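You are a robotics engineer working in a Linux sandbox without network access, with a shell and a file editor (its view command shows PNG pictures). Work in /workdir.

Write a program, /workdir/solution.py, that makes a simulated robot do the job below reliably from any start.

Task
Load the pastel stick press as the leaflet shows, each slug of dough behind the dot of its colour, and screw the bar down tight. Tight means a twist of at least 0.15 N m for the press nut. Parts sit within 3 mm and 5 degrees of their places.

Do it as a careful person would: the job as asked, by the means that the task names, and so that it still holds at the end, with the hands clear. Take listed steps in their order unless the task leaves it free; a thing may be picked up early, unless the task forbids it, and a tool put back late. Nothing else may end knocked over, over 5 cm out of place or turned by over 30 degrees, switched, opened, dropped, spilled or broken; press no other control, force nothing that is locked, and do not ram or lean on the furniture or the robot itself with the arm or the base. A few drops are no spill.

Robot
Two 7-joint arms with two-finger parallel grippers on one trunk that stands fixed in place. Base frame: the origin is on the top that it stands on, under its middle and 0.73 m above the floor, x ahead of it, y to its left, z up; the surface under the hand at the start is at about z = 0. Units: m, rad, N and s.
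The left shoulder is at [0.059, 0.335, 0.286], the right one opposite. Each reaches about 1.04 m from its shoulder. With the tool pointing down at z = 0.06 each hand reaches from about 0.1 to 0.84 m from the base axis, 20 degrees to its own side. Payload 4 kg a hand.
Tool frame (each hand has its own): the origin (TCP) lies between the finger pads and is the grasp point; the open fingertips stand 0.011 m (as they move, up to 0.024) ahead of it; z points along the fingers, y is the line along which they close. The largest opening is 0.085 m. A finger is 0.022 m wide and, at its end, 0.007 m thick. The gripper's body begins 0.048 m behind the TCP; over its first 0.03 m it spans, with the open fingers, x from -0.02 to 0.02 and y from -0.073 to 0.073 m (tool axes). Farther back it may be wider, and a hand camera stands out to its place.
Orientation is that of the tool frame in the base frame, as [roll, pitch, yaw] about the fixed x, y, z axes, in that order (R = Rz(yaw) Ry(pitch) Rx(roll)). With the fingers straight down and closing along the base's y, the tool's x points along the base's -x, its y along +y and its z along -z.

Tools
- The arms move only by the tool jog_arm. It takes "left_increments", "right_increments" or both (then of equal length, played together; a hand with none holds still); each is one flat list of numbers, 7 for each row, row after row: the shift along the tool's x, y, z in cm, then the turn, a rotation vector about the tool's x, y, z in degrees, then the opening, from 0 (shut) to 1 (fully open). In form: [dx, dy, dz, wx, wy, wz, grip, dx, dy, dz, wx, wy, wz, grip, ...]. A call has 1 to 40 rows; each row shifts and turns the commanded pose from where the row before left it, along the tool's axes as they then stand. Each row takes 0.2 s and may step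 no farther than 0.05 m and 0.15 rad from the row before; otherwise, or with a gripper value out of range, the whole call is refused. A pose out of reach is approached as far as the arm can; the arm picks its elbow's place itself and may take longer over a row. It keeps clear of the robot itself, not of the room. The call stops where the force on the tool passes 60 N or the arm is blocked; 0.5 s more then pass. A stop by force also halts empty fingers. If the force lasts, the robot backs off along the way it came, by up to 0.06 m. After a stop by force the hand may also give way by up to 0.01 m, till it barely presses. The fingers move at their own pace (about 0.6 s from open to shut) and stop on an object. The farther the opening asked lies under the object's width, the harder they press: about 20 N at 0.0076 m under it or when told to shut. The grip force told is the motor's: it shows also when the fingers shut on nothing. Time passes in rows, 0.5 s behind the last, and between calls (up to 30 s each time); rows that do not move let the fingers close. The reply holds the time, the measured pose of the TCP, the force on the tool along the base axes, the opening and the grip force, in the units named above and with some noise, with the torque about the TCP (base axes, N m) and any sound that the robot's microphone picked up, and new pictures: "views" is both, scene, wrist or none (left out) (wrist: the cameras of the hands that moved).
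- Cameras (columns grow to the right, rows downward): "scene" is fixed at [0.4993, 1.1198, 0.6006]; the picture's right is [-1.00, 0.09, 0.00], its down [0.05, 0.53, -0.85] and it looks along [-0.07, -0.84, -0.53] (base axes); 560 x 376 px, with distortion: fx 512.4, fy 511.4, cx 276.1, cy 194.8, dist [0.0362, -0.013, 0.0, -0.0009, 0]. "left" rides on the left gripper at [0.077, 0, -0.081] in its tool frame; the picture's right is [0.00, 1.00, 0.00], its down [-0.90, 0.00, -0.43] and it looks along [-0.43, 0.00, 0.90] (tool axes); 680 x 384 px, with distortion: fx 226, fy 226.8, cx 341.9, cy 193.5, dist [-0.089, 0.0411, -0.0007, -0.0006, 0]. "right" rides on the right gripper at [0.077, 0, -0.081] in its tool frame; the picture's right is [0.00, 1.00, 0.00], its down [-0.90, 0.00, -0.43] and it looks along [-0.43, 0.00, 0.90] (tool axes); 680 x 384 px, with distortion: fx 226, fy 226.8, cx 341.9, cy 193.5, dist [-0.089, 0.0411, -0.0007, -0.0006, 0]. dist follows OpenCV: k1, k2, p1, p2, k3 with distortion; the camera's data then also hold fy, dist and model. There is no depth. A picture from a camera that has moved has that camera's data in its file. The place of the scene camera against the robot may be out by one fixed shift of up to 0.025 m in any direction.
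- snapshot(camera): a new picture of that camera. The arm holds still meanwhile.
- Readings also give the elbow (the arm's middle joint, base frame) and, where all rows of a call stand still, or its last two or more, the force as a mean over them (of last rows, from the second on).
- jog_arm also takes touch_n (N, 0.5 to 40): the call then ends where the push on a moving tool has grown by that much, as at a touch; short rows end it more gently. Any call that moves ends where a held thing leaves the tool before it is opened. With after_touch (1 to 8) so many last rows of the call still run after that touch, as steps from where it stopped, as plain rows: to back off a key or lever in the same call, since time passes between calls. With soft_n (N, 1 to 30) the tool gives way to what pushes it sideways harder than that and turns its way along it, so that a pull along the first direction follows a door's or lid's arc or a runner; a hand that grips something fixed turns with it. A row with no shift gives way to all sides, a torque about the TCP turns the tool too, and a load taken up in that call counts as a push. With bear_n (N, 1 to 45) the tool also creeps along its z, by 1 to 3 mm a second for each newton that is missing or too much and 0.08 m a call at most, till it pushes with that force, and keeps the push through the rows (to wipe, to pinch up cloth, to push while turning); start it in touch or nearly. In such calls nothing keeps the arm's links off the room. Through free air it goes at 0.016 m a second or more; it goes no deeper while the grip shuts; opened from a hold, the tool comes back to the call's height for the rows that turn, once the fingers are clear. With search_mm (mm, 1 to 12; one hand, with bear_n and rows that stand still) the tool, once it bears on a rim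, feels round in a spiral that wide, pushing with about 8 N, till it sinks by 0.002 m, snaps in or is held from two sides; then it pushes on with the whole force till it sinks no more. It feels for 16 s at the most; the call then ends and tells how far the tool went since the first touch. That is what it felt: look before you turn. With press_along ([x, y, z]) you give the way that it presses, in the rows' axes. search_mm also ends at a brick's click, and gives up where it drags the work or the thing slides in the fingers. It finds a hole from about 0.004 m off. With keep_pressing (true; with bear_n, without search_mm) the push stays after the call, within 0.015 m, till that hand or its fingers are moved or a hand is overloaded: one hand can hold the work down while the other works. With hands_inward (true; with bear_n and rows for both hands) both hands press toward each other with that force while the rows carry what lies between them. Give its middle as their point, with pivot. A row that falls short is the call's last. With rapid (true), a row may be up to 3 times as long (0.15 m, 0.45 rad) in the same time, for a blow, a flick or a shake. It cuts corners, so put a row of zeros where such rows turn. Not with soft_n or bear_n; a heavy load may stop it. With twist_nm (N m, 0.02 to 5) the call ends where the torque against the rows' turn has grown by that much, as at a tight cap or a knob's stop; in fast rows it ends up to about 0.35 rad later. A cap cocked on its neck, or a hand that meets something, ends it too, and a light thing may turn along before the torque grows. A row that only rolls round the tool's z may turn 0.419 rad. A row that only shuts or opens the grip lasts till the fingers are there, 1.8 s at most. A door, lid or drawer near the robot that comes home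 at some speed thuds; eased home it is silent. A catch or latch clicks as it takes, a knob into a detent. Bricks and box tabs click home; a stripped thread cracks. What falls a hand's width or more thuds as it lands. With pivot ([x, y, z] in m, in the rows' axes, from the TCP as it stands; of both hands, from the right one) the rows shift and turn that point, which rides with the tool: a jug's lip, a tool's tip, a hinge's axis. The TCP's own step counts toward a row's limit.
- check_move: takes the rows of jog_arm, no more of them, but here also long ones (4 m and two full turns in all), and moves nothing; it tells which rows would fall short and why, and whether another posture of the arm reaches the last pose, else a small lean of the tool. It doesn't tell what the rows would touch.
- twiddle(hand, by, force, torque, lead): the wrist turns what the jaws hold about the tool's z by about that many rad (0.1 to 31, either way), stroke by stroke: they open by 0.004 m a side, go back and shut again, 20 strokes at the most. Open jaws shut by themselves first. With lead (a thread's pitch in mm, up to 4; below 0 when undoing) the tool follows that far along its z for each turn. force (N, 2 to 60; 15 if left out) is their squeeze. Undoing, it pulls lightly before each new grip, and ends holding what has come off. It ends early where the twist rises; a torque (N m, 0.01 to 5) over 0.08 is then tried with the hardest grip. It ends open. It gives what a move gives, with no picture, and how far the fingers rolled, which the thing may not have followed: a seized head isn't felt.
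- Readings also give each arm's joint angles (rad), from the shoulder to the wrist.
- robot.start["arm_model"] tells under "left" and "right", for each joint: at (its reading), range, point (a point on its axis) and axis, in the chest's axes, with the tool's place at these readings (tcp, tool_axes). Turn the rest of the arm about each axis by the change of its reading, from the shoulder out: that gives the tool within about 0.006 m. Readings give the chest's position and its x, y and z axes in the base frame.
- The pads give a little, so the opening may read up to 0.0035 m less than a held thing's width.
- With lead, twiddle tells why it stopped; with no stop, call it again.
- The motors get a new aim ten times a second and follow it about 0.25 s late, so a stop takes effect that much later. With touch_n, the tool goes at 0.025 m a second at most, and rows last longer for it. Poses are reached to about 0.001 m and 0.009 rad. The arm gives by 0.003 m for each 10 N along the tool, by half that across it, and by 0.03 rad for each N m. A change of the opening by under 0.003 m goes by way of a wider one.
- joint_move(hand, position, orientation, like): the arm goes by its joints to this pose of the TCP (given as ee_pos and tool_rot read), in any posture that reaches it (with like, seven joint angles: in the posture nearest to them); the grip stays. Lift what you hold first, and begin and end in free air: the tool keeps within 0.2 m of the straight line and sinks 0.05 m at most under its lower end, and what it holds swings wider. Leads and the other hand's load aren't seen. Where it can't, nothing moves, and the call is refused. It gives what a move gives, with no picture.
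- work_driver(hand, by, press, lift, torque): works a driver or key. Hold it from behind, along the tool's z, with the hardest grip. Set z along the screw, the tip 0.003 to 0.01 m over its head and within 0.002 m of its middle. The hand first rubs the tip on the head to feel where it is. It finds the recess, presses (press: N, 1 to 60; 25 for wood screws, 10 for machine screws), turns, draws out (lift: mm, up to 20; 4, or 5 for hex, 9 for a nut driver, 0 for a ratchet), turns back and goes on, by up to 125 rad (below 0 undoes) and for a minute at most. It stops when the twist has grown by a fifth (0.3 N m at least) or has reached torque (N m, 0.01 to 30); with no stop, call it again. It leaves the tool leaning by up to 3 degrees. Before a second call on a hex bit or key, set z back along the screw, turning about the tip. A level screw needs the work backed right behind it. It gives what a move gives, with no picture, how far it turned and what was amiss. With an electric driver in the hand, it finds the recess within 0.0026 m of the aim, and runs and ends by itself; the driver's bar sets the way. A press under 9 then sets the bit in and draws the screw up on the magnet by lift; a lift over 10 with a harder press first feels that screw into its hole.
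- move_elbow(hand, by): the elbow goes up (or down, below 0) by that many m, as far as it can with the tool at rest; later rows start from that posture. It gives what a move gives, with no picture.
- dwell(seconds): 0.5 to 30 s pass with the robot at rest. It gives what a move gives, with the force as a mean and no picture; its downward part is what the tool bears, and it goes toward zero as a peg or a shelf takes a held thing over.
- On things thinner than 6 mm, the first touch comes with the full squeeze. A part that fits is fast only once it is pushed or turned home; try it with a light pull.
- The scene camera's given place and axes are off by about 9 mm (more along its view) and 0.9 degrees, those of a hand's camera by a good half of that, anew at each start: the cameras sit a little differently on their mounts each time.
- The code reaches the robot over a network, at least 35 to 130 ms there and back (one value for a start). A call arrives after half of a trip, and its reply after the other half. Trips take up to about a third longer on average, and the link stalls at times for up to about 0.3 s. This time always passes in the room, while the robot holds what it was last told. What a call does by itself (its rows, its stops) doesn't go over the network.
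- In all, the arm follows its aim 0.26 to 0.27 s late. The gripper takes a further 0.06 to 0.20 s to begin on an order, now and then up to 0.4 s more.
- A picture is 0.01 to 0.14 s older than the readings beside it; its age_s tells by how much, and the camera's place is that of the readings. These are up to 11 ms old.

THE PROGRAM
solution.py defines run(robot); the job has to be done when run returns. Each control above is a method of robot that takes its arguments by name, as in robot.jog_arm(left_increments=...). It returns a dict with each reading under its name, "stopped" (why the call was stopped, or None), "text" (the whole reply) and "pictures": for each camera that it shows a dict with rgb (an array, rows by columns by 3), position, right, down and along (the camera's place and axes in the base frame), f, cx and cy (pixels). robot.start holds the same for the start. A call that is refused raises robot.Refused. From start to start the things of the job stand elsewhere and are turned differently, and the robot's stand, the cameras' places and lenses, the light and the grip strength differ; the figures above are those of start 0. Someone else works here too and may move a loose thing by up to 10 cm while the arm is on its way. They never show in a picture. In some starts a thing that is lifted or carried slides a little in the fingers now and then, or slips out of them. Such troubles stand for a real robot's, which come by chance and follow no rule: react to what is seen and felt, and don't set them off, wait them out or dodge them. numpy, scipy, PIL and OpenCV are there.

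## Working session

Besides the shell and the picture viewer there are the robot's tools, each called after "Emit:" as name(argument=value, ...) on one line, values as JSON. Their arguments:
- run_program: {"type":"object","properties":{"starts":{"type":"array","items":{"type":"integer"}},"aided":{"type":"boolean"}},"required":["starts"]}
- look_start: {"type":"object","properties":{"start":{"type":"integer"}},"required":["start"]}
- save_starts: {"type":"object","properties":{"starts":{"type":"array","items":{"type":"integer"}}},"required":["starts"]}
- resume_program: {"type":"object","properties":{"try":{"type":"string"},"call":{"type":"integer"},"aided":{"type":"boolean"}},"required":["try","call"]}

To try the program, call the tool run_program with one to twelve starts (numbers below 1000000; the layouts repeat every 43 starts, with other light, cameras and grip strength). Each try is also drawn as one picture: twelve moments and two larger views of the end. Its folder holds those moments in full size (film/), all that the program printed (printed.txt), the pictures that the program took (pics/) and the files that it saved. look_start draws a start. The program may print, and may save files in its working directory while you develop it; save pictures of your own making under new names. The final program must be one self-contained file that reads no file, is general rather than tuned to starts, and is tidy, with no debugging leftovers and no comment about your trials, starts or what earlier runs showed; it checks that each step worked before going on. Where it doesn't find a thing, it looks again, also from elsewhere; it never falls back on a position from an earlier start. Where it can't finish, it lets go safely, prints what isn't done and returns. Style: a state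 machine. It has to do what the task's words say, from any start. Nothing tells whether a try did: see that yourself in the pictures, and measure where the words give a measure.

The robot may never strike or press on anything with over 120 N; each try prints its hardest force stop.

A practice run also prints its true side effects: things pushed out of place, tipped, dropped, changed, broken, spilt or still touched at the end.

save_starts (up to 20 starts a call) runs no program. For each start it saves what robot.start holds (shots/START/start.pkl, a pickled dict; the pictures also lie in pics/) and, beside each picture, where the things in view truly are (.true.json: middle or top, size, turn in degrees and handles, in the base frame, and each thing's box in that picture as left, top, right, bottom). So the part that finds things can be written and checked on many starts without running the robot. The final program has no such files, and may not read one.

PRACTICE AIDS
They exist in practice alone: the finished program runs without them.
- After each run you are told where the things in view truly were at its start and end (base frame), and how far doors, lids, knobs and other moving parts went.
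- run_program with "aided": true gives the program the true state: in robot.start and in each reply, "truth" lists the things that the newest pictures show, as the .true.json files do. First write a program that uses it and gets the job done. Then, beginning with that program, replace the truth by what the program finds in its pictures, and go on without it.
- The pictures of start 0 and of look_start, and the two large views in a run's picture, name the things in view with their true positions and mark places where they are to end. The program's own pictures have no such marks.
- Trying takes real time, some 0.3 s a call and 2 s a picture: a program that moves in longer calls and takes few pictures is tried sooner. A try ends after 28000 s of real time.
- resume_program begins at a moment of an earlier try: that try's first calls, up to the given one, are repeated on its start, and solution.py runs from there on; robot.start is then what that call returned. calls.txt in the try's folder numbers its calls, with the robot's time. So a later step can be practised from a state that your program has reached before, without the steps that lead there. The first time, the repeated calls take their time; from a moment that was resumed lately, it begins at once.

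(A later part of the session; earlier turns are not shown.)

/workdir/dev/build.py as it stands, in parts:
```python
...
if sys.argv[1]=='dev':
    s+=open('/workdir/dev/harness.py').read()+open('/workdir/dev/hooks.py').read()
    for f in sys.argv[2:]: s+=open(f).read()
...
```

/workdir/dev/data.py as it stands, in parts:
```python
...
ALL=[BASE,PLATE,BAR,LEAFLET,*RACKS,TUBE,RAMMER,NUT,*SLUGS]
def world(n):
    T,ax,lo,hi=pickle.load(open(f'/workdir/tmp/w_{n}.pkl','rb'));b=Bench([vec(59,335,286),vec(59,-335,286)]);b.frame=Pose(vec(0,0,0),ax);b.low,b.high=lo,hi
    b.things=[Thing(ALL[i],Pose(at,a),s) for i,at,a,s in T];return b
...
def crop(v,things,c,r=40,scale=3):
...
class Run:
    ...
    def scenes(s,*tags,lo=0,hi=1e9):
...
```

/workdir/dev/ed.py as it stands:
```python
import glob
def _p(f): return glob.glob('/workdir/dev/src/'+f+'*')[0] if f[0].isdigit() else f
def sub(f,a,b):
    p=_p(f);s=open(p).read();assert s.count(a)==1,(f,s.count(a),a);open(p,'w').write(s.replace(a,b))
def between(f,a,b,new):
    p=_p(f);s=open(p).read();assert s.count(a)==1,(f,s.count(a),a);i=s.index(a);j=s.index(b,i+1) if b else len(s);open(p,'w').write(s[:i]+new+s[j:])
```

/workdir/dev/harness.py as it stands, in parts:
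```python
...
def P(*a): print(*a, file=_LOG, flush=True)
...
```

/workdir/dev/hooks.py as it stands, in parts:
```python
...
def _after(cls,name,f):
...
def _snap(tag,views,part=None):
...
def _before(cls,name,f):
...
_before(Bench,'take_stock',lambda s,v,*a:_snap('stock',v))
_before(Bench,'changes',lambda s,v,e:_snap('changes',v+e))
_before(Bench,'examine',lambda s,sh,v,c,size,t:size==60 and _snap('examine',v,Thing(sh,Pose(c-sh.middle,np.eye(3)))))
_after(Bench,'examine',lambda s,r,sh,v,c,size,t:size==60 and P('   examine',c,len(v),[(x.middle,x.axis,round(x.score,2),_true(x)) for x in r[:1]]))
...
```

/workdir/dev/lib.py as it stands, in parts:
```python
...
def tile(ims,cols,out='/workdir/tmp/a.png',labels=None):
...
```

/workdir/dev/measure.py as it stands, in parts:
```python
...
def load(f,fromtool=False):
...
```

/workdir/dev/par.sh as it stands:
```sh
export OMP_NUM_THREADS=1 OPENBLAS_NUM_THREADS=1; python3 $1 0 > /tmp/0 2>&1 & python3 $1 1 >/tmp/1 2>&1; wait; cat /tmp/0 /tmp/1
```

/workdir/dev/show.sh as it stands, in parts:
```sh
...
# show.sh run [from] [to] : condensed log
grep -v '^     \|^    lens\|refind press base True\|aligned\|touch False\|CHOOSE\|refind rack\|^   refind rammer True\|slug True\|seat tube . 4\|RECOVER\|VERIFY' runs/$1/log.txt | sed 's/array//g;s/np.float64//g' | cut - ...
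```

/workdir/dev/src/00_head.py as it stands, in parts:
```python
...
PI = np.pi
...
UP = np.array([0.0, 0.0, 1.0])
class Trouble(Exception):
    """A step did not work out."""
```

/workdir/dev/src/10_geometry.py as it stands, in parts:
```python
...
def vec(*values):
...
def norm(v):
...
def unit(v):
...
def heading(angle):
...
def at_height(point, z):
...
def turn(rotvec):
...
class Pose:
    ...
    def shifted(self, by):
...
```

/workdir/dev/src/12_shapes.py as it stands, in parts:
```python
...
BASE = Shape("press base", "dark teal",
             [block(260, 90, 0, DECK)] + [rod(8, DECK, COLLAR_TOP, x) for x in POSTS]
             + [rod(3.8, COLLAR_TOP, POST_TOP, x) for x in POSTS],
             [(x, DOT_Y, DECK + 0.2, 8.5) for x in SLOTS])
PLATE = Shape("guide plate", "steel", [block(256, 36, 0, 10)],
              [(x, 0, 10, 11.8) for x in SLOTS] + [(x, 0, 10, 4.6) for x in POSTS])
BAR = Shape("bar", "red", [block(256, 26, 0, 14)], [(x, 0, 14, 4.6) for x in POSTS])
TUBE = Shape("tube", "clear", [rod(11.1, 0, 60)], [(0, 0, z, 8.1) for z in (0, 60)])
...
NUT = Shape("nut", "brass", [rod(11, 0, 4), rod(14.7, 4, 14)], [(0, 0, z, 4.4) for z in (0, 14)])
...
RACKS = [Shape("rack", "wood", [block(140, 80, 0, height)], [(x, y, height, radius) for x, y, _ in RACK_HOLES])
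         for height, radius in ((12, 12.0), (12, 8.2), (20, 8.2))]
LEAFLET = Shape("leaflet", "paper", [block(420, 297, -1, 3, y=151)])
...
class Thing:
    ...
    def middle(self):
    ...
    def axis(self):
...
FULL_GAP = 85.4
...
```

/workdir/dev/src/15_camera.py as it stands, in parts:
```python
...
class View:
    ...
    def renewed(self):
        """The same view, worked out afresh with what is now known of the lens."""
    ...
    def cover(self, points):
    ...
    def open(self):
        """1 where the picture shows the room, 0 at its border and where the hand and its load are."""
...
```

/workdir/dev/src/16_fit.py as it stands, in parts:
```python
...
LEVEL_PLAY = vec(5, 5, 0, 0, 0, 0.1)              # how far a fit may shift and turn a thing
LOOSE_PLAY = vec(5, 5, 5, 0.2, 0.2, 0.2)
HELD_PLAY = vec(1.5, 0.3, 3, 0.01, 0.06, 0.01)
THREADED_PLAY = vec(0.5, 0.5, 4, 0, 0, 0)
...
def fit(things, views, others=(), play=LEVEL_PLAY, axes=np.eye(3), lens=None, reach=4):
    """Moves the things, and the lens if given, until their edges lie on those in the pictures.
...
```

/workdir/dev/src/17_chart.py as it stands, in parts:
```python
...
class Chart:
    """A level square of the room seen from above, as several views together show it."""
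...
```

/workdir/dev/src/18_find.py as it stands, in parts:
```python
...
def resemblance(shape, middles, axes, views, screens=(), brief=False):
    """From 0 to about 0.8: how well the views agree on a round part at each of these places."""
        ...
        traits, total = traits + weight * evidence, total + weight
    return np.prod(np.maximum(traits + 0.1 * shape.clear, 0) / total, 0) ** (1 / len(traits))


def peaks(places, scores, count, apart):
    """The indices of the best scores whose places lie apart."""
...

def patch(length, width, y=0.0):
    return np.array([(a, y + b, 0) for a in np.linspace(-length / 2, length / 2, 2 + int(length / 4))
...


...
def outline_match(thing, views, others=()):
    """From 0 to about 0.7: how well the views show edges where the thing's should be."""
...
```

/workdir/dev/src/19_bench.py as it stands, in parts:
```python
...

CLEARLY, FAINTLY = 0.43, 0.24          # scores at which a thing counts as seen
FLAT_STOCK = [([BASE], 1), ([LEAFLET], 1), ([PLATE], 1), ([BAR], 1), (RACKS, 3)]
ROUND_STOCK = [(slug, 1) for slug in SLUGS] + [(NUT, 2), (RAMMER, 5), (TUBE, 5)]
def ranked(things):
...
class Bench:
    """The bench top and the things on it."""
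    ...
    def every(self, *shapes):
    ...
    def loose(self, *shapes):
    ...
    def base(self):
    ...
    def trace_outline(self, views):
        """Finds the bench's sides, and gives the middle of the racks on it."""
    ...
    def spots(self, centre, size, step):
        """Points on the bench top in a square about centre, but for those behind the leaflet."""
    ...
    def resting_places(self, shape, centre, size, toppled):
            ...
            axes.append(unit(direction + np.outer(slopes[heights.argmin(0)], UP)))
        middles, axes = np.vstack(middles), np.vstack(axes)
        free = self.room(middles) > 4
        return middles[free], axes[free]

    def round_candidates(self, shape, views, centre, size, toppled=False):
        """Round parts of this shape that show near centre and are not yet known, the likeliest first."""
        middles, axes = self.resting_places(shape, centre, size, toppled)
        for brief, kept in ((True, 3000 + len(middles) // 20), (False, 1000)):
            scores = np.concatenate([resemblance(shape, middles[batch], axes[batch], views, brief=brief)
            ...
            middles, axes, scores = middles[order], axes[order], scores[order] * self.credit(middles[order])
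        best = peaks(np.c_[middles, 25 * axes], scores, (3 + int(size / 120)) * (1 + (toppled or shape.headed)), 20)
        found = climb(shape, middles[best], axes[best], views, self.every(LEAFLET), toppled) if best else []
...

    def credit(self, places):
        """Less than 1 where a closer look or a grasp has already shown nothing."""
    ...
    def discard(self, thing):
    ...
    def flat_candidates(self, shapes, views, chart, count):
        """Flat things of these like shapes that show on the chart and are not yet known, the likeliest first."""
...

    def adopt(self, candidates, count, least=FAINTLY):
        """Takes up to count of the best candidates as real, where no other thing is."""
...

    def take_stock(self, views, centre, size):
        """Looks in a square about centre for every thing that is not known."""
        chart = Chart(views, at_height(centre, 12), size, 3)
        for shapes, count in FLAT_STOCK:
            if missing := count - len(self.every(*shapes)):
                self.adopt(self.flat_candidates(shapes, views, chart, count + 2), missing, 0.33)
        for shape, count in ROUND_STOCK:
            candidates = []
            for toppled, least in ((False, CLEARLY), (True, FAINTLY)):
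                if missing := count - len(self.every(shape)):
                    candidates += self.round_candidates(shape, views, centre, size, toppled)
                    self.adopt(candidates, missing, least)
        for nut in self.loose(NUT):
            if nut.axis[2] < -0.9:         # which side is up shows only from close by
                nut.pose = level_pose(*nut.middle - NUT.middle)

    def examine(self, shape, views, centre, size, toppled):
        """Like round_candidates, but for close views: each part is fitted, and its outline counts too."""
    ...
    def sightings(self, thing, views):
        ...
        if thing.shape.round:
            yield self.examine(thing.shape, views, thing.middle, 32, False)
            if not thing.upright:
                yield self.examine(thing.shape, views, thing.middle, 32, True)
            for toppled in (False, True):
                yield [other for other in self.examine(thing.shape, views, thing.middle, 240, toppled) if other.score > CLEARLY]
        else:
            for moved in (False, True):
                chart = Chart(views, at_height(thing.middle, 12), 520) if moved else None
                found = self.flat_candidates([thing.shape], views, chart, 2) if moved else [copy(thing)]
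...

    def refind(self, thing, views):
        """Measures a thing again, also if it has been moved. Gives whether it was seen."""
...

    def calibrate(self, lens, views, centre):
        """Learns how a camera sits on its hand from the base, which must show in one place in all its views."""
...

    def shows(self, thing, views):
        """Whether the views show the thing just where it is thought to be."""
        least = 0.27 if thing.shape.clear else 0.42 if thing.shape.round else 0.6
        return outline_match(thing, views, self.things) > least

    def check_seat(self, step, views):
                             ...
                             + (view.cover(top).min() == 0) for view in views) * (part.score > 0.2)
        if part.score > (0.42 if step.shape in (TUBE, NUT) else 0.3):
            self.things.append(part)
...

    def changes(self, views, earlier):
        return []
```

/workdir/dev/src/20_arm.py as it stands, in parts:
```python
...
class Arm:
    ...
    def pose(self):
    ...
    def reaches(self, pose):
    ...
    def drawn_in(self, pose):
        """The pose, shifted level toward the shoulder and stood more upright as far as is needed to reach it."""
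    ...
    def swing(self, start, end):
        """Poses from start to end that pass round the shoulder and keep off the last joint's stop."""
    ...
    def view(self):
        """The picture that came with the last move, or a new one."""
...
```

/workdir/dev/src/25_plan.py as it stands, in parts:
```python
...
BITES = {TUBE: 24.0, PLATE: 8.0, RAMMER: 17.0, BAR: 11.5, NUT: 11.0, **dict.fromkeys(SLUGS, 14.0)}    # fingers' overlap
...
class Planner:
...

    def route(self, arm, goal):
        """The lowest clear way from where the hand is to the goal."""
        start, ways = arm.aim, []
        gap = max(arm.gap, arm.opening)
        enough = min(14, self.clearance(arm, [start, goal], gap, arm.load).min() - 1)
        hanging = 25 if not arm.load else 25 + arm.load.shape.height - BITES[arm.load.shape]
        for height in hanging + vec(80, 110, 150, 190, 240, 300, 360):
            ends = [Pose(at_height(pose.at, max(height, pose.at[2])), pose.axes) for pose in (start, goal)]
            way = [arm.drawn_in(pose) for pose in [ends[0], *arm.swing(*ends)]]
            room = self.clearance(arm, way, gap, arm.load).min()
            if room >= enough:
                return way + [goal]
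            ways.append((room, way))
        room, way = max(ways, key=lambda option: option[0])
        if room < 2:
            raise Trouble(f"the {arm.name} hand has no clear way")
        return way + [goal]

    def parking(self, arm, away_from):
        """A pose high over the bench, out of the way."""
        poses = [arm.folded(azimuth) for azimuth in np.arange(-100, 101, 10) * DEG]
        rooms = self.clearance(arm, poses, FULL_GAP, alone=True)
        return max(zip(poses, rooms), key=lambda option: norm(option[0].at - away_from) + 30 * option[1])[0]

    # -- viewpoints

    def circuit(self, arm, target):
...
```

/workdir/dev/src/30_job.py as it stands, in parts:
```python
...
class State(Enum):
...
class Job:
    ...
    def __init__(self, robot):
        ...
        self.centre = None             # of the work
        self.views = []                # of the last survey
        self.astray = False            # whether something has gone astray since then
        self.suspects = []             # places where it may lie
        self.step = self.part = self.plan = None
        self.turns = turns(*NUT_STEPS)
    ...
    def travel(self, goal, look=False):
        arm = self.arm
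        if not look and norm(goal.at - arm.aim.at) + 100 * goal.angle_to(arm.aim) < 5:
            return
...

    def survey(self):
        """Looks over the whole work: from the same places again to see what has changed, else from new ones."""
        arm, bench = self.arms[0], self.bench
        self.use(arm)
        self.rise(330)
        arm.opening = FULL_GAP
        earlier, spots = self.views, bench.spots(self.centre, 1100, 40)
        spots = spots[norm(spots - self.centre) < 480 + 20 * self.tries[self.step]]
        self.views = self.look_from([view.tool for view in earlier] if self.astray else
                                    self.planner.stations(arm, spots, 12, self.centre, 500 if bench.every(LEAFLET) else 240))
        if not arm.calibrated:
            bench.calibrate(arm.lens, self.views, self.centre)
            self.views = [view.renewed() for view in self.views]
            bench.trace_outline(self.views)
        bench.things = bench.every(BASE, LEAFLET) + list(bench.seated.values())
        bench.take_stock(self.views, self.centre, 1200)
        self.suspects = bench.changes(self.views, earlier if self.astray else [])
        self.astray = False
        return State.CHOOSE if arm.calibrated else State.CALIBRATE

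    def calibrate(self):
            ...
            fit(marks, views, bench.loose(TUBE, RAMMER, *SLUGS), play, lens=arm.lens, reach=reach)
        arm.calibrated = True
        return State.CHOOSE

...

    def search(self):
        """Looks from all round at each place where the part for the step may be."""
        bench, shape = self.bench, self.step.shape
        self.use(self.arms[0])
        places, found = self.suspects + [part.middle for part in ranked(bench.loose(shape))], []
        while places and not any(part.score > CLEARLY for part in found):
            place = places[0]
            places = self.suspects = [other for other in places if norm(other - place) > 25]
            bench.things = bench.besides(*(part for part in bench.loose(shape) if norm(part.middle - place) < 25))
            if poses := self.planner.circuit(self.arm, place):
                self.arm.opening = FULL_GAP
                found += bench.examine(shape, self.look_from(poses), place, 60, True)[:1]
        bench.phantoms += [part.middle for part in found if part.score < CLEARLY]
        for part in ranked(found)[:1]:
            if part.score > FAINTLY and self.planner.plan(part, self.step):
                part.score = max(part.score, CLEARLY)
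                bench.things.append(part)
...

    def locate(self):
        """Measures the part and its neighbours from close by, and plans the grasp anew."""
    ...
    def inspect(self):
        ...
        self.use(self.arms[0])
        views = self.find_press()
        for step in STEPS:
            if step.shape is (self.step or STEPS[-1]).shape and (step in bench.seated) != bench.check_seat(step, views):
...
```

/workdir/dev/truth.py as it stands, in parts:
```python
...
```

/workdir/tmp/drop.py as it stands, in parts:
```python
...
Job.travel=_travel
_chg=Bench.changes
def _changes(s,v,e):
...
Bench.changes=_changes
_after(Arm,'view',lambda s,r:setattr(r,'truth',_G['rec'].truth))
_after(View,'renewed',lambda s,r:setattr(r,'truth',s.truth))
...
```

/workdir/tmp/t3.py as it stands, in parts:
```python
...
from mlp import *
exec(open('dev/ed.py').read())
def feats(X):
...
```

```bash
cd /workdir && cat > tmp/e1.py <<'E'
exec(open('dev/ed.py').read())
sub('18','''    return np.prod(np.maximum(traits + 0.1 * shape.clear, 0) / total, 0) ** (1 / len(traits))
''','''    score = np.prod(np.maximum(traits, 0) / total, 0) ** (1 / len(traits))
    return score ** 1.4 if shape.clear else score
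''')
E
python3 tmp/e1.py; cat > tmp/t7.py <<'E'
import sys;sys.path.insert(0,'dev')
from tv import *
cv2.setNumThreads(1)
E=[];S={k:[] for k in('refind','mT','mF','s2T','s2F','s4T','s4F','m3','m6')}
for n in [r for r in RUNS if r[:3] in('020','021','022')][int(sys.argv[1])::2]:
    R=Run(n)
    for o in R.scenes('refind','moved','sits'):
        if o.part.shape is not TUBE: continue
        b=o.bench;T=union(o.views);c=o.part.middle
        if not T: continue
        x,a=min(T,key=lambda t:norm(t[0]-c));d=norm(x-c)
        if o.tag=='refind' and d<10 and a is not None and a[2]>.9 and np.mean([v.cover(c) for v in o.views])>1.7:
            ok=b.refind(o.part,o.views);S['refind'].append(outline_match(o.part,o.views));t=copy(o.part);fit([t],o.views,b.things,reach=2)
            A=o.views[0].tool.axes;E.append(np.r_[((o.part.middle-x)@A)[:2],((t.middle-x)@A)[:2],(((t.middle+o.part.middle)/2-x)@A)[:2]])
        if o.tag=='moved':
            s=outline_match(o.part,o.views)
            if d<2.5:
                S['mT'].append(s)
                for k in(3,6): S[f'm{k}']+=[outline_match(Thing(TUBE,o.part.pose.shifted(k*heading(np.array(q)))),o.views) for q in(0.,2.,4.)]
            elif d>6: S['mF'].append(s)
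        if o.tag=='sits':
            s=outline_match(o.part,o.views);k=f's{2 if len(o.views)<3 else 4}'+'FT'[int(d<3.5)];S[k].append(s)
            if (d<3.5)!=(s>.43): print(n,o.n,len(o.views),round(s,2),x-c,a)
E=np.array(E);print(len(E),'mean',E.mean(0),'sd',E.std(0),'max',np.abs(E).max(0))
for k in S: s=np.sort(S[k]);print(k,len(s),s[:5],np.median(s).round(2),s[-5:])
E
time sh dev/par.sh tmp/t7.py | sed 's/np.float64//g'
```

```text
numpy/_core/fromnumeric.py:3860: RuntimeWarning: Mean of empty slice.
  return _methods._mean(a, axis=axis, dtype=dtype,
numpy/_core/_methods.py:144: RuntimeWarning: invalid value encountered in scalar divide
  ret = ret.dtype.type(ret / rcount)
79 mean [-0.25 -0.08 -0.05 -0.16 -0.15 -0.12] sd [0.56 0.51 0.5  0.48 0.48 0.46] max [1.7  1.73 2.49 2.11 2.09 1.92]
refind 79 [0.45 0.47 0.5  0.5  0.52] 0.7 [0.79 0.79 0.8  0.81 0.84]
mT 64 [0.34 0.37 0.4  0.41 0.44] 0.61 [0.71 0.72 0.72 0.74 0.75]
mF 0 [] nan []
s2T 44 [0.52 0.6  0.63 0.64 0.64] 0.7 [0.76 0.76 0.76 0.77 0.77]
s2F 3 [0.06 0.06 0.07] 0.06 [0.06 0.06 0.07]
s4T 26 [0.58 0.59 0.6  0.61 0.62] 0.66 [0.7  0.73 0.73 0.76 0.78]
s4F 46 [0.06 0.06 0.06 0.08 0.08] 0.11 [0.15 0.16 0.16 0.17 0.17]
m3 192 [0.08 0.12 0.13 0.14 0.14] 0.3 [0.49 0.49 0.5  0.5  0.53]
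m6 192 [0.01 0.03 0.03 0.04 0.05] 0.13 [0.28 0.28 0.3  0.34 0.39]
74 mean [-0.54  0.4  -0.37  0.45 -0.46  0.42] sd [2.79 4.1  2.81 4.12 2.8  4.11] max [24.17 35.3  24.31 35.54 24.24 35.42]
refind 74 [0.48 0.48 0.5  0.5  0.53] 0.71 [0.82 0.83 0.84 0.84 0.84]
mT 56 [0.27 0.31 0.35 0.4  0.42] 0.6 [0.7  0.71 0.72 0.73 0.73]
mF 2 [0.01 0.07] 0.04 [0.01 0.07]
s2T 46 [0.51 0.58 0.6  0.6  0.6 ] 0.69 [0.75 0.76 0.76 0.78 0.78]
s2F 4 [0.07 0.08 0.09 0.11] 0.08 [0.07 0.08 0.09 0.11]
s4T 35 [0.56 0.58 0.59 0.59 0.62] 0.71 [0.74 0.74 0.75 0.75 0.76]
s4F 38 [0.05 0.05 0.06 0.07 0.08] 0.12 [0.18 0.18 0.18 0.18 0.19]
m3 168 [0.12 0.12 0.13 0.13 0.13] 0.27 [0.48 0.48 0.49 0.5  0.51]
m6 168 [0.04 0.04 0.04 0.04 0.04] 0.13 [0.26 0.26 0.27 0.29 0.33]
real	0m29.451s
user	0m55.568s
sys	0m1.294s
```

```bash
cd /workdir && cat > tmp/e1.py <<'E'
exec(open('dev/ed.py').read())
sub('19','least = 0.27 if thing.shape.clear','least = 0.35 if thing.shape.clear')
sub('19','(0.42 if step.shape in (TUBE, NUT) else 0.3)','(0.42 if step.shape is NUT else 0.3)')
E
python3 tmp/e1.py; cat > tmp/t8.py <<'E'
import sys;sys.path.insert(0,'dev')
from tv import *
import resource
cv2.setNumThreads(1)
for n in [r for r in RUNS if r[:3]=='023'][int(sys.argv[1])::2]:
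    R=Run(n)
    for k,o in enumerate(R.scenes('stock')):
        if k!=2: continue
        b=o.bench;c=np.mean([Thing(ALL[t[0]],Pose(t[1],t[2])).middle for t in R.S[1]['things'] if ALL[t[0]] in RACKS],0);t0=time.time()
        b.take_stock(o.views,c,1200);print(n,round(time.time()-t0),resource.getrusage(0).ru_maxrss//1000,[(t.shape.name,t.middle.round(),round(t.score,2),round(t.axis[2],1)) for t in b.every(PLATE,BAR,NUT)],len(b.every(*RACKS)))
        for key in('tube','slug','rammer'):
            T=union(o.views,key);F=[t for t in b.things if key in t.shape.name]
            print('    ',key,'miss',[x for x,a in T if all(norm(t.middle-x)>8 for t in F)],'false',[(t.middle.round(),round(t.score,2)) for t in F if all(norm(t.middle-x)>8 for x,a in T)],'weakest',min([round(t.score,2) for t in F if any(norm(t.middle-x)<=8 for x,a in T)]))
        pickle.dump(([(ALL.index(t.shape),t.pose.at,t.pose.axes,t.score) for t in b.things],b.frame.axes,b.low,b.high),open(f'tmp/w_{n}.pkl','wb'))
        v=max(o.views,key=lambda v:v.cover(b.spots(b.base.middle,360,40)).sum());cv2.imwrite(f'tmp/o_{n}.png',crop(v,b.things,b.base.middle,110,2)[...,::-1])
E
time sh dev/par.sh tmp/t8.py | sed 's/np.float64//g;s/array//g'; python3 -c "
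import sys;sys.path.insert(0,'dev')
from lib import *
F=sorted(glob.glob('tmp/o_023*'));tile([cv2.imread(f)[...,::-1] for f in F],3,labels=[f[10:-4] for f in F])"
```

```text
023_start12 38 610 [('guide plate', ([547., 338.,   5.]), (0.38), (1.0)), ('nut', ([290., 392.,   7.]), (0.61), (1.0)), ('nut', ([236., 154.,   7.]), (0.54), (1.0))] 3
     tube miss [([504., 309.,  21.])] false [(([493., 319.,  32.]), (0.39))] weakest 0.49
     slug miss [] false [] weakest 0.65
     rammer miss [] false [] weakest 0.53
023_start17 31 635 [('guide plate', ([ 588., -341.,    5.]), (0.65), (1.0)), ('bar', ([ 326., -497.,    7.]), (0.67), (1.0)), ('nut', ([ 499., -305.,   23.]), (0.59), (1.0)), ('nut', ([ 420., -332.,   23.]), (0.5), (1.0))] 3
     tube miss [] false [] weakest 0.61
     slug miss [] false [] weakest 0.68
     rammer miss [] false [] weakest 0.52
023_start21 37 635 [('nut', ([240., 427.,   7.]), (0.66), (1.0)), ('nut', ([471., 667.,   7.]), (0.47), (1.0))] 3
     tube miss [] false [] weakest 0.49
     slug miss [] false [] weakest 0.57
     rammer miss [] false [] weakest 0.63
023_start23 19 635 [('bar', ([496., 361.,   7.]), (0.66), (1.0)), ('nut', ([237., 290.,   7.]), (0.7), (1.0)), ('nut', ([344.,  96.,   7.]), (0.7), (1.0))] 3
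     tube miss [([387., 443.,  26.]), ([326., 428.,  26.]), ([343., 635.,  10.])] false [(([324., 431.,  46.]), (0.45)), (([402., 442.,  30.]), (0.45)), (([383., 445.,  46.]), (0.44))] weakest 0.58
     slug miss [] false [] weakest 0.58
     rammer miss [] false [] weakest 0.65
023_start9 32 635 [('guide plate', ([538., 322.,   5.]), (0.67), (1.0)), ('bar', ([607., 279.,   7.]), (0.72), (1.0)), ('nut', ([238., 106.,   7.]), (0.67), (1.0)), ('nut', ([195., 164.,   7.]), (0.62), (1.0))] 3
     tube miss [] false [] weakest 0.44
     slug miss [] false [] weakest 0.56
     rammer miss [([332., 122.,  42.])] false [(([773., 335.,  10.]), (0.43))] weakest 0.63
023_start14 38 603 [('guide plate', ([578., 450.,   5.]), (0.53), (1.0)), ('bar', ([554., 379.,   7.]), (0.44), (1.0)), ('nut', ([560., 544.,  23.]), (0.7), (1.0)), ('nut', ([356., 545.,   7.]), (0.59), (1.0))] 3
     tube miss [] false [] weakest 0.45
     slug miss [] false [] weakest 0.59
     rammer miss [] false [] weakest 0.58
023_start19 37 642 [('guide plate', ([525., 364.,   5.]), (0.41), (1.0)), ('bar', ([601., 342.,   7.]), (0.68), (1.0)), ('nut', ([543., 530.,  23.]), (0.67), (1.0)), ('nut', ([329., 304.,   7.]), (0.53), (1.0))] 3
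     tube miss [] false [] weakest 0.61
     slug miss [] false [] weakest 0.61
     rammer miss [] false [] weakest 0.51
023_start22 30 642 [('guide plate', ([510., 327.,   5.]), (0.59), (1.0)), ('bar', ([517., 513.,   7.]), (0.62), (1.0)), ('nut', ([390., 645.,   7.]), (0.8), (1.0)), ('nut', ([358., 339.,   7.]), (0.61), (1.0))] 3
     tube miss [] false [] weakest 0.57
     slug miss [] false [] weakest 0.59
     rammer miss [] false [] weakest 0.53
023_start28 36 642 [('guide plate', ([485., 444.,   5.]), (0.69), (1.0)), ('bar', ([508., 382.,   7.]), (0.67), (1.0)), ('nut', ([151., 188.,   7.]), (0.78), (1.0)), ('nut', ([383., 177.,   7.]), (0.66), (1.0))] 3
     tube miss [] false [] weakest 0.61
     slug miss [([ -1577.,  10941., -60730.])] false [(([370., 501.,  20.]), (0.29))] weakest 0.62
     rammer miss [] false [] weakest 0.64
real	2m39.169s
user	4m53.819s
sys	0m5.045s
```

View /workdir/tmp/a.png

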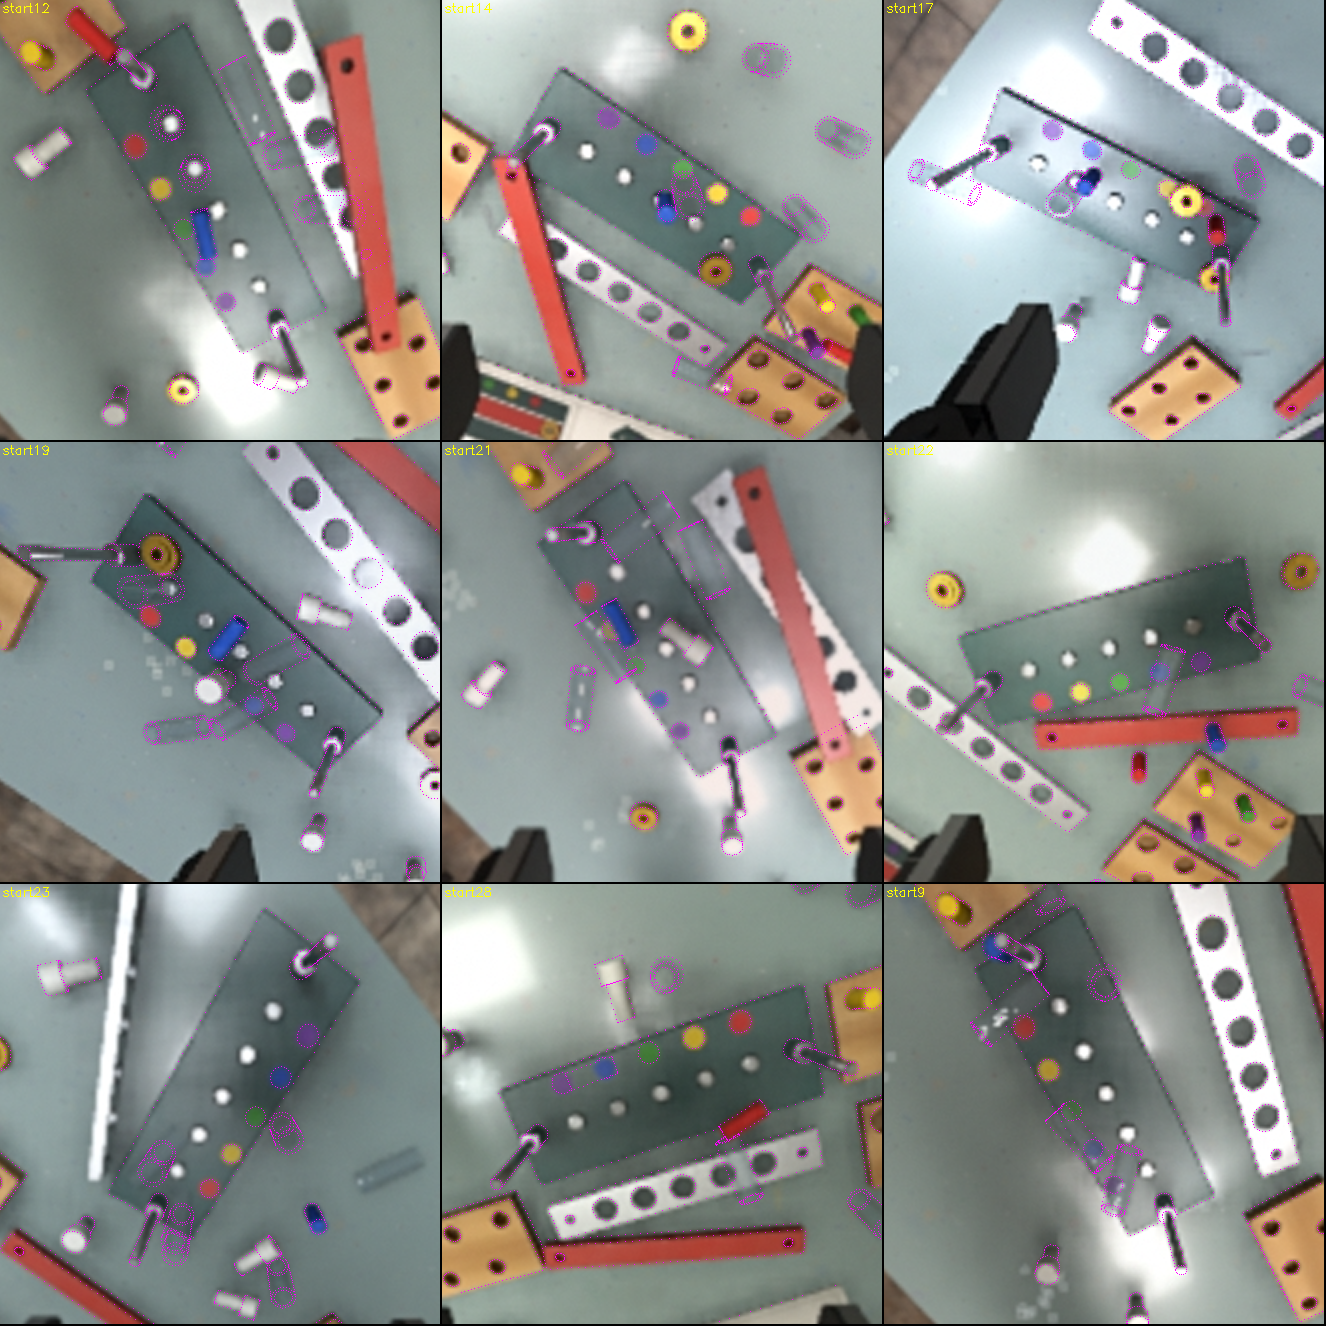

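```bash
cd /workdir && cat > tmp/e1.py <<'E'
exec(open('dev/ed.py').read())
sub('19','CLEARLY, FAINTLY = 0.43, 0.24          #','SURELY, CLEARLY, FAINTLY = 0.55, 0.43, 0.24        #')
between('19','\n    def changes(',None,'')
sub('19','''        middles, axes = np.vstack(middles), np.vstack(axes)
        free = self.room(middles) > 4
        return middles[free], axes[free]
''','''        return np.vstack(middles), np.vstack(axes)

    def shortlist(self, shape, middles, axes, views, count, brief):
        """Those of the places that are free and look most like the shape, with their scores."""
        scores = np.zeros(len(middles))
        for batch in np.array_split(np.arange(len(middles)), 1 + len(middles) // 4000):
            if len(batch := batch[self.room(middles[batch]) > 4]):
                scores[batch] = resemblance(shape, middles[batch], axes[batch], views, brief=brief) * self.credit(middles[batch])
        best = np.argsort(-scores)[:count]
        return middles[best], axes[best], scores[best]
''')
between('19','        for brief, kept in','        best = peaks(np.c_','''        middles, axes, _ = self.shortlist(shape, middles, axes, views, 3000 + len(middles) // 20, True)
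        middles, axes, scores = self.shortlist(shape, middles, axes, views, 2000, False)
''')
between('19','    def take_stock(','        for nut in self.loose(NUT)','''    def take_stock(self, views, centre, size):
        """Looks in a square about centre for every thing that is not known."""
        chart = Chart(views, at_height(centre, 12), size, 3)
        for shapes, count in FLAT_STOCK:
            if missing := count - len(self.every(*shapes)):
                candidates = self.flat_candidates(shapes, views, chart, count + 2)
                if shapes[0] in (PLATE, BAR) and not any(thing.score > 0.6 for thing in candidates):
                    candidates += self.fallen_candidates(shapes[0], views, centre, size)
                self.adopt(candidates, missing, 0.33)
        del chart
        for shape, count in ROUND_STOCK:
            candidates = []
            for toppled, least in ((False, SURELY), (True, FAINTLY)):
                if missing := count - len(self.every(shape)):
                    candidates += self.round_candidates(shape, views, centre, size, toppled)
                    self.adopt(candidates, missing, least)
''')
sub('19','FLAT_STOCK = [([BASE], 1), ([LEAFLET], 1), ([PLATE], 1), ([BAR], 1), (RACKS, 3)]','FLAT_STOCK = [([BASE], 1), ([LEAFLET], 1), (RACKS, 3), ([BAR], 1), ([PLATE], 1)]')
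sub('19','    def adopt(','''    def fallen_candidates(self, shape, views, centre, size):
        """Poses in which the plate or the bar may lie aslant: along lines in space that all views show in its colour."""
        spots = self.spots(centre, size, 6)
        points = np.vstack([spots + UP * z for z in range(6, 140, 8)])
        cloud, _, scores = self.shortlist(shape, points, points, views, 1500, True)
        found = []
        for middle, along in lines_through(cloud, scores ** 3, shape.length, 2):
            side = unit(np.cross(UP, along))
            for roll in np.arange(4) * PI / 4:
                axes = turn(along * roll) @ np.array([along, side, np.cross(along, side)]).T
                thing = Thing(shape, Pose(middle - axes @ shape.middle, axes))
                for reach in (10, 6, 4):
                    fit([thing], views, self.seated.values(), FALLEN_PLAY, axes, reach=reach)
                thing.score = 0.85 * outline_match(thing, views, self.things)
                found.append(thing)
        return ranked(found)

    def adopt(''')
sub('16','HELD_PLAY = ','FALLEN_PLAY = vec(15, 8, 10, 0.5, 0.1, 0.1)\nHELD_PLAY = ')
sub('18','def patch(','''def lines_through(cloud, weights, length, count):
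    """Middles and directions of the lines of this length that pass through the most weight, all along them."""
    starts, ends = cloud[np.random.default_rng(0).choice(len(cloud), (2, 1500), p=(weights + 1e-9) / (weights + 1e-9).sum())]
    lines, totals = [], []
    for start, along in zip(starts, unit(ends - starts + 1e-3)):
        marks = (cloud - start) @ along
        near = (norm(cloud - start - marks[:, None] * along) < 13) & (np.abs(marks) < length)
        stretches = np.bincount((16 + 16 * marks[near] / length).astype(int), weights[near], 32)
        sums = np.convolve(np.sqrt(stretches), np.ones(16), "valid")
        lines.append((start + along * length * (sums.argmax() - 8) / 16, along))
        totals.append(sums.max())
    return [lines[i] for i in peaks(np.array([middle for middle, _ in lines]), np.array(totals), count, 60)]


def patch(''')
between('19','''            for moved in (False, True):
                chart''','    def refind(','''            yield self.fitted([copy(thing)], views)
            yield self.fitted(self.flat_candidates([thing.shape], views, Chart(views, at_height(thing.middle, 12), 520), 2), views)
            if thing.shape in (PLATE, BAR):
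                yield self.fallen_candidates(thing.shape, views, thing.middle, 420)

    def fitted(self, things, views):
        for thing in things:
            level = thing.pose.at[2] == 0
            fit([thing], views, self.things, LEVEL_PLAY if level else LOOSE_PLAY)
            thing.score = 0.85 * outline_match(thing, views, self.things)
        return things

''')
between('25','    def route(','    def parking(','''    def route(self, arm, goal):
        """The lowest clear way from where the hand is to the goal; a load goes round things rather than over them."""
        start, ways = arm.aim, []
        gap = max(arm.gap, arm.opening)
        tight = np.maximum(self.clearance(arm, [start, goal], gap, arm.load) - 1, 2)
        hanging = 25 if not arm.load else 25 + arm.load.shape.height - BITES[arm.load.shape]
        side = unit(np.cross(UP, goal.at - start.at))
        for height in hanging + vec(80, 100, 125, 152, 190, 240, 300, 360):
            ends = [Pose(at_height(pose.at, max(height, pose.at[2])), pose.axes) for pose in (start, goal)]
            direct = [ends[0], *arm.swing(*ends)]
            for bow in (0, 40, -40, 90, -90) if arm.load else (0,):
                bends = bow * np.sin(np.linspace(0, PI, len(direct)))
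                way = [arm.drawn_in(pose.shifted(bend * side)) for pose, bend in zip(direct, bends)]
                if bow and not all(arm.reaches(pose) for pose in way[1:-1]):
                    continue
                gone = norm((np.array([pose.at for pose in way])[:, None] - [start.at, goal.at])[..., :2])
                rooms = self.clearance(arm, way, gap, arm.load)
                if np.all(rooms >= np.minimum(14, (tight + gone / 6).min(1))):
                    return way + [goal]
                ways.append((rooms.min(), way))
        room, way = max(ways, key=lambda option: option[0])
        if room < min(2, self.clearance(arm, [start], gap, arm.load)[0] - 1):
            raise Trouble(f"the {arm.name} hand has no clear way")
        return way + [goal]

''')
between('30','    def survey(','    def calibrate(','''    def survey(self):
        """Looks over the whole work, from other places each time, and takes stock of all that is loose."""
        arm, bench = self.arms[0], self.bench
        self.use(arm)
        self.rise(330)
        arm.opening = FULL_GAP
        spots = bench.spots(self.centre, 1100, 40)
        spots = spots[norm(spots - self.centre) < 480 + 20 * self.tries[self.step]]
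        self.views += self.look_from(self.planner.stations(arm, spots, 12, self.centre, 500 if bench.every(LEAFLET) else 240))
        views, self.views = self.views, []
        if not arm.calibrated:
            bench.calibrate(arm.lens, views, self.centre)
            views = self.views = [view.renewed() for view in views]
            bench.trace_outline(views)
        bench.things = bench.every(BASE, LEAFLET) + list(bench.seated.values())
        bench.take_stock(views, self.centre, 1200)
        self.astray = False
        return State.CHOOSE if arm.calibrated else State.CALIBRATE

''')
sub('30','''        self.views = []                # of the last survey
        self.astray = False            # whether something has gone astray since then
        self.suspects = []             # places where it may lie
''','''        self.views = []                # that one state leaves to the next
        self.astray = False            # whether something has gone astray since the last survey
''')
sub('30','''        arm.calibrated = True
''','''        arm.calibrated, self.views = True, []
''')
sub('30','views = self.find_press()\n        for step','views = self.views = self.find_press()\n        for step')
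sub('30','''        arm = self.arm
        if not self.arms[0].calibrated:''','''        arm, self.views = self.arm, []
        if not self.arms[0].calibrated:''')
between('30','    def search(','    def locate(','''    def search(self):
        """Looks from all round at each place where the part for the step has shown only faintly."""
        bench, shape = self.bench, self.step.shape
        self.use(self.arms[0])
        for part in ranked(bench.loose(shape)):
            part.score, least = 0.0, max(FAINTLY, CLEARLY - 0.02 * self.tries[self.step])
            seen = self.planner.circuit(self.arm, part.middle) and bench.refind(part, self.look_round(part.middle))
            if not seen or part.score < least:
                bench.discard(part)
            elif self.planner.plan(part, self.step):
                part.score = max(part.score, CLEARLY)
                return State.CHOOSE
        self.astray = True
        raise Trouble(f"no {shape.name} is in view and in reach")

''')
sub('19','''            yield self.examine(thing.shape, views, thing.middle, 32, False)
            if not thing.upright:
                yield self.examine(thing.shape, views, thing.middle, 32, True)
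''','''            if thing.upright:
                yield [other for other in self.examine(thing.shape, views, thing.middle, 32, False) if other.score > SURELY]
            yield self.examine(thing.shape, views, thing.middle, 32, False) + self.examine(thing.shape, views, thing.middle, 48, True)
''')
sub('dev/hooks.py',"_before(Bench,'changes',lambda s,v,e:_snap('changes',v+e))\n","")
between('tmp/drop.py','_chg=Bench.changes',"_after(Arm,'view'",'''def _stock(s,r,v,*a):
    T={}
    for x in v: T.update({tuple(t['centre']):t['name'] for t in x.truth or [] if t['name'].split()[-1] in('tube','slug','rammer')})
    P('   unexplained truth',[(n,c) for c,n in T.items() if all(norm(t.middle-1000*vec(*c))>8 for t in s.things)])
_after(Bench,'take_stock',_stock)
''')
E
python3 tmp/e1.py; time sh dev/par.sh tmp/t8.py | sed 's/np.float64//g;s/array//g' | grep -v 'miss \[\] false \[\]' | sed "s/, ('nut.*//"; python3 -c "
import sys;sys.path.insert(0,'dev')
from lib import *
F=[f'tmp/o_023_start{i}.png' for i in(12,14,19,21,23)];tile([cv2.imread(f)[...,::-1] for f in F],3,labels=[f[10:-4] for f in F])"
```

```text
023_start12 45 340 [('bar', ([495., 285.,  36.]), (0.57), (1.0)), ('guide plate', ([547., 338.,   5.]), (0.38), (1.0))
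     tube miss [([533., 347.,  20.]), ([504., 309.,  21.])] false [(([533., 350.,  32.]), (0.46)), (([496., 326.,  41.]), (0.42))] weakest 0.59
023_start17 37 377 [('bar', ([ 326., -497.,    7.]), (0.67), (1.0)), ('guide plate', ([ 588., -341.,    5.]), (0.65), (1.0))
023_start21 53 380 [('bar', ([473., 336.,  28.]), (0.57), (1.0))
023_start23 32 380 [('bar', ([496., 361.,   7.]), (0.66), (1.0))
023_start9 34 380 [('bar', ([607., 279.,   7.]), (0.72), (1.0)), ('guide plate', ([538., 322.,   5.]), (0.67), (1.0))
023_start14 38 338 [('bar', ([554., 379.,   7.]), (0.44), (1.0)), ('guide plate', ([578., 450.,   5.]), (0.53), (1.0))
023_start19 44 383 [('bar', ([601., 342.,   7.]), (0.68), (1.0)), ('guide plate', ([525., 364.,   5.]), (0.41), (1.0))
     rammer miss [([224., 324.,  22.])] false [(([434., 304.,  25.]), (0.53))] weakest 0.52
023_start22 35 383 [('bar', ([517., 513.,   7.]), (0.62), (1.0)), ('guide plate', ([510., 327.,   5.]), (0.59), (1.0))
023_start28 39 383 [('bar', ([508., 382.,   7.]), (0.67), (1.0)), ('guide plate', ([485., 444.,   5.]), (0.69), (1.0))
     slug miss [([ -1577.,  10941., -60730.])] false [(([370., 501.,  20.]), (0.29))] weakest 0.62
real	3m23.990s
user	5m58.195s
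sys	0m1.132s
```

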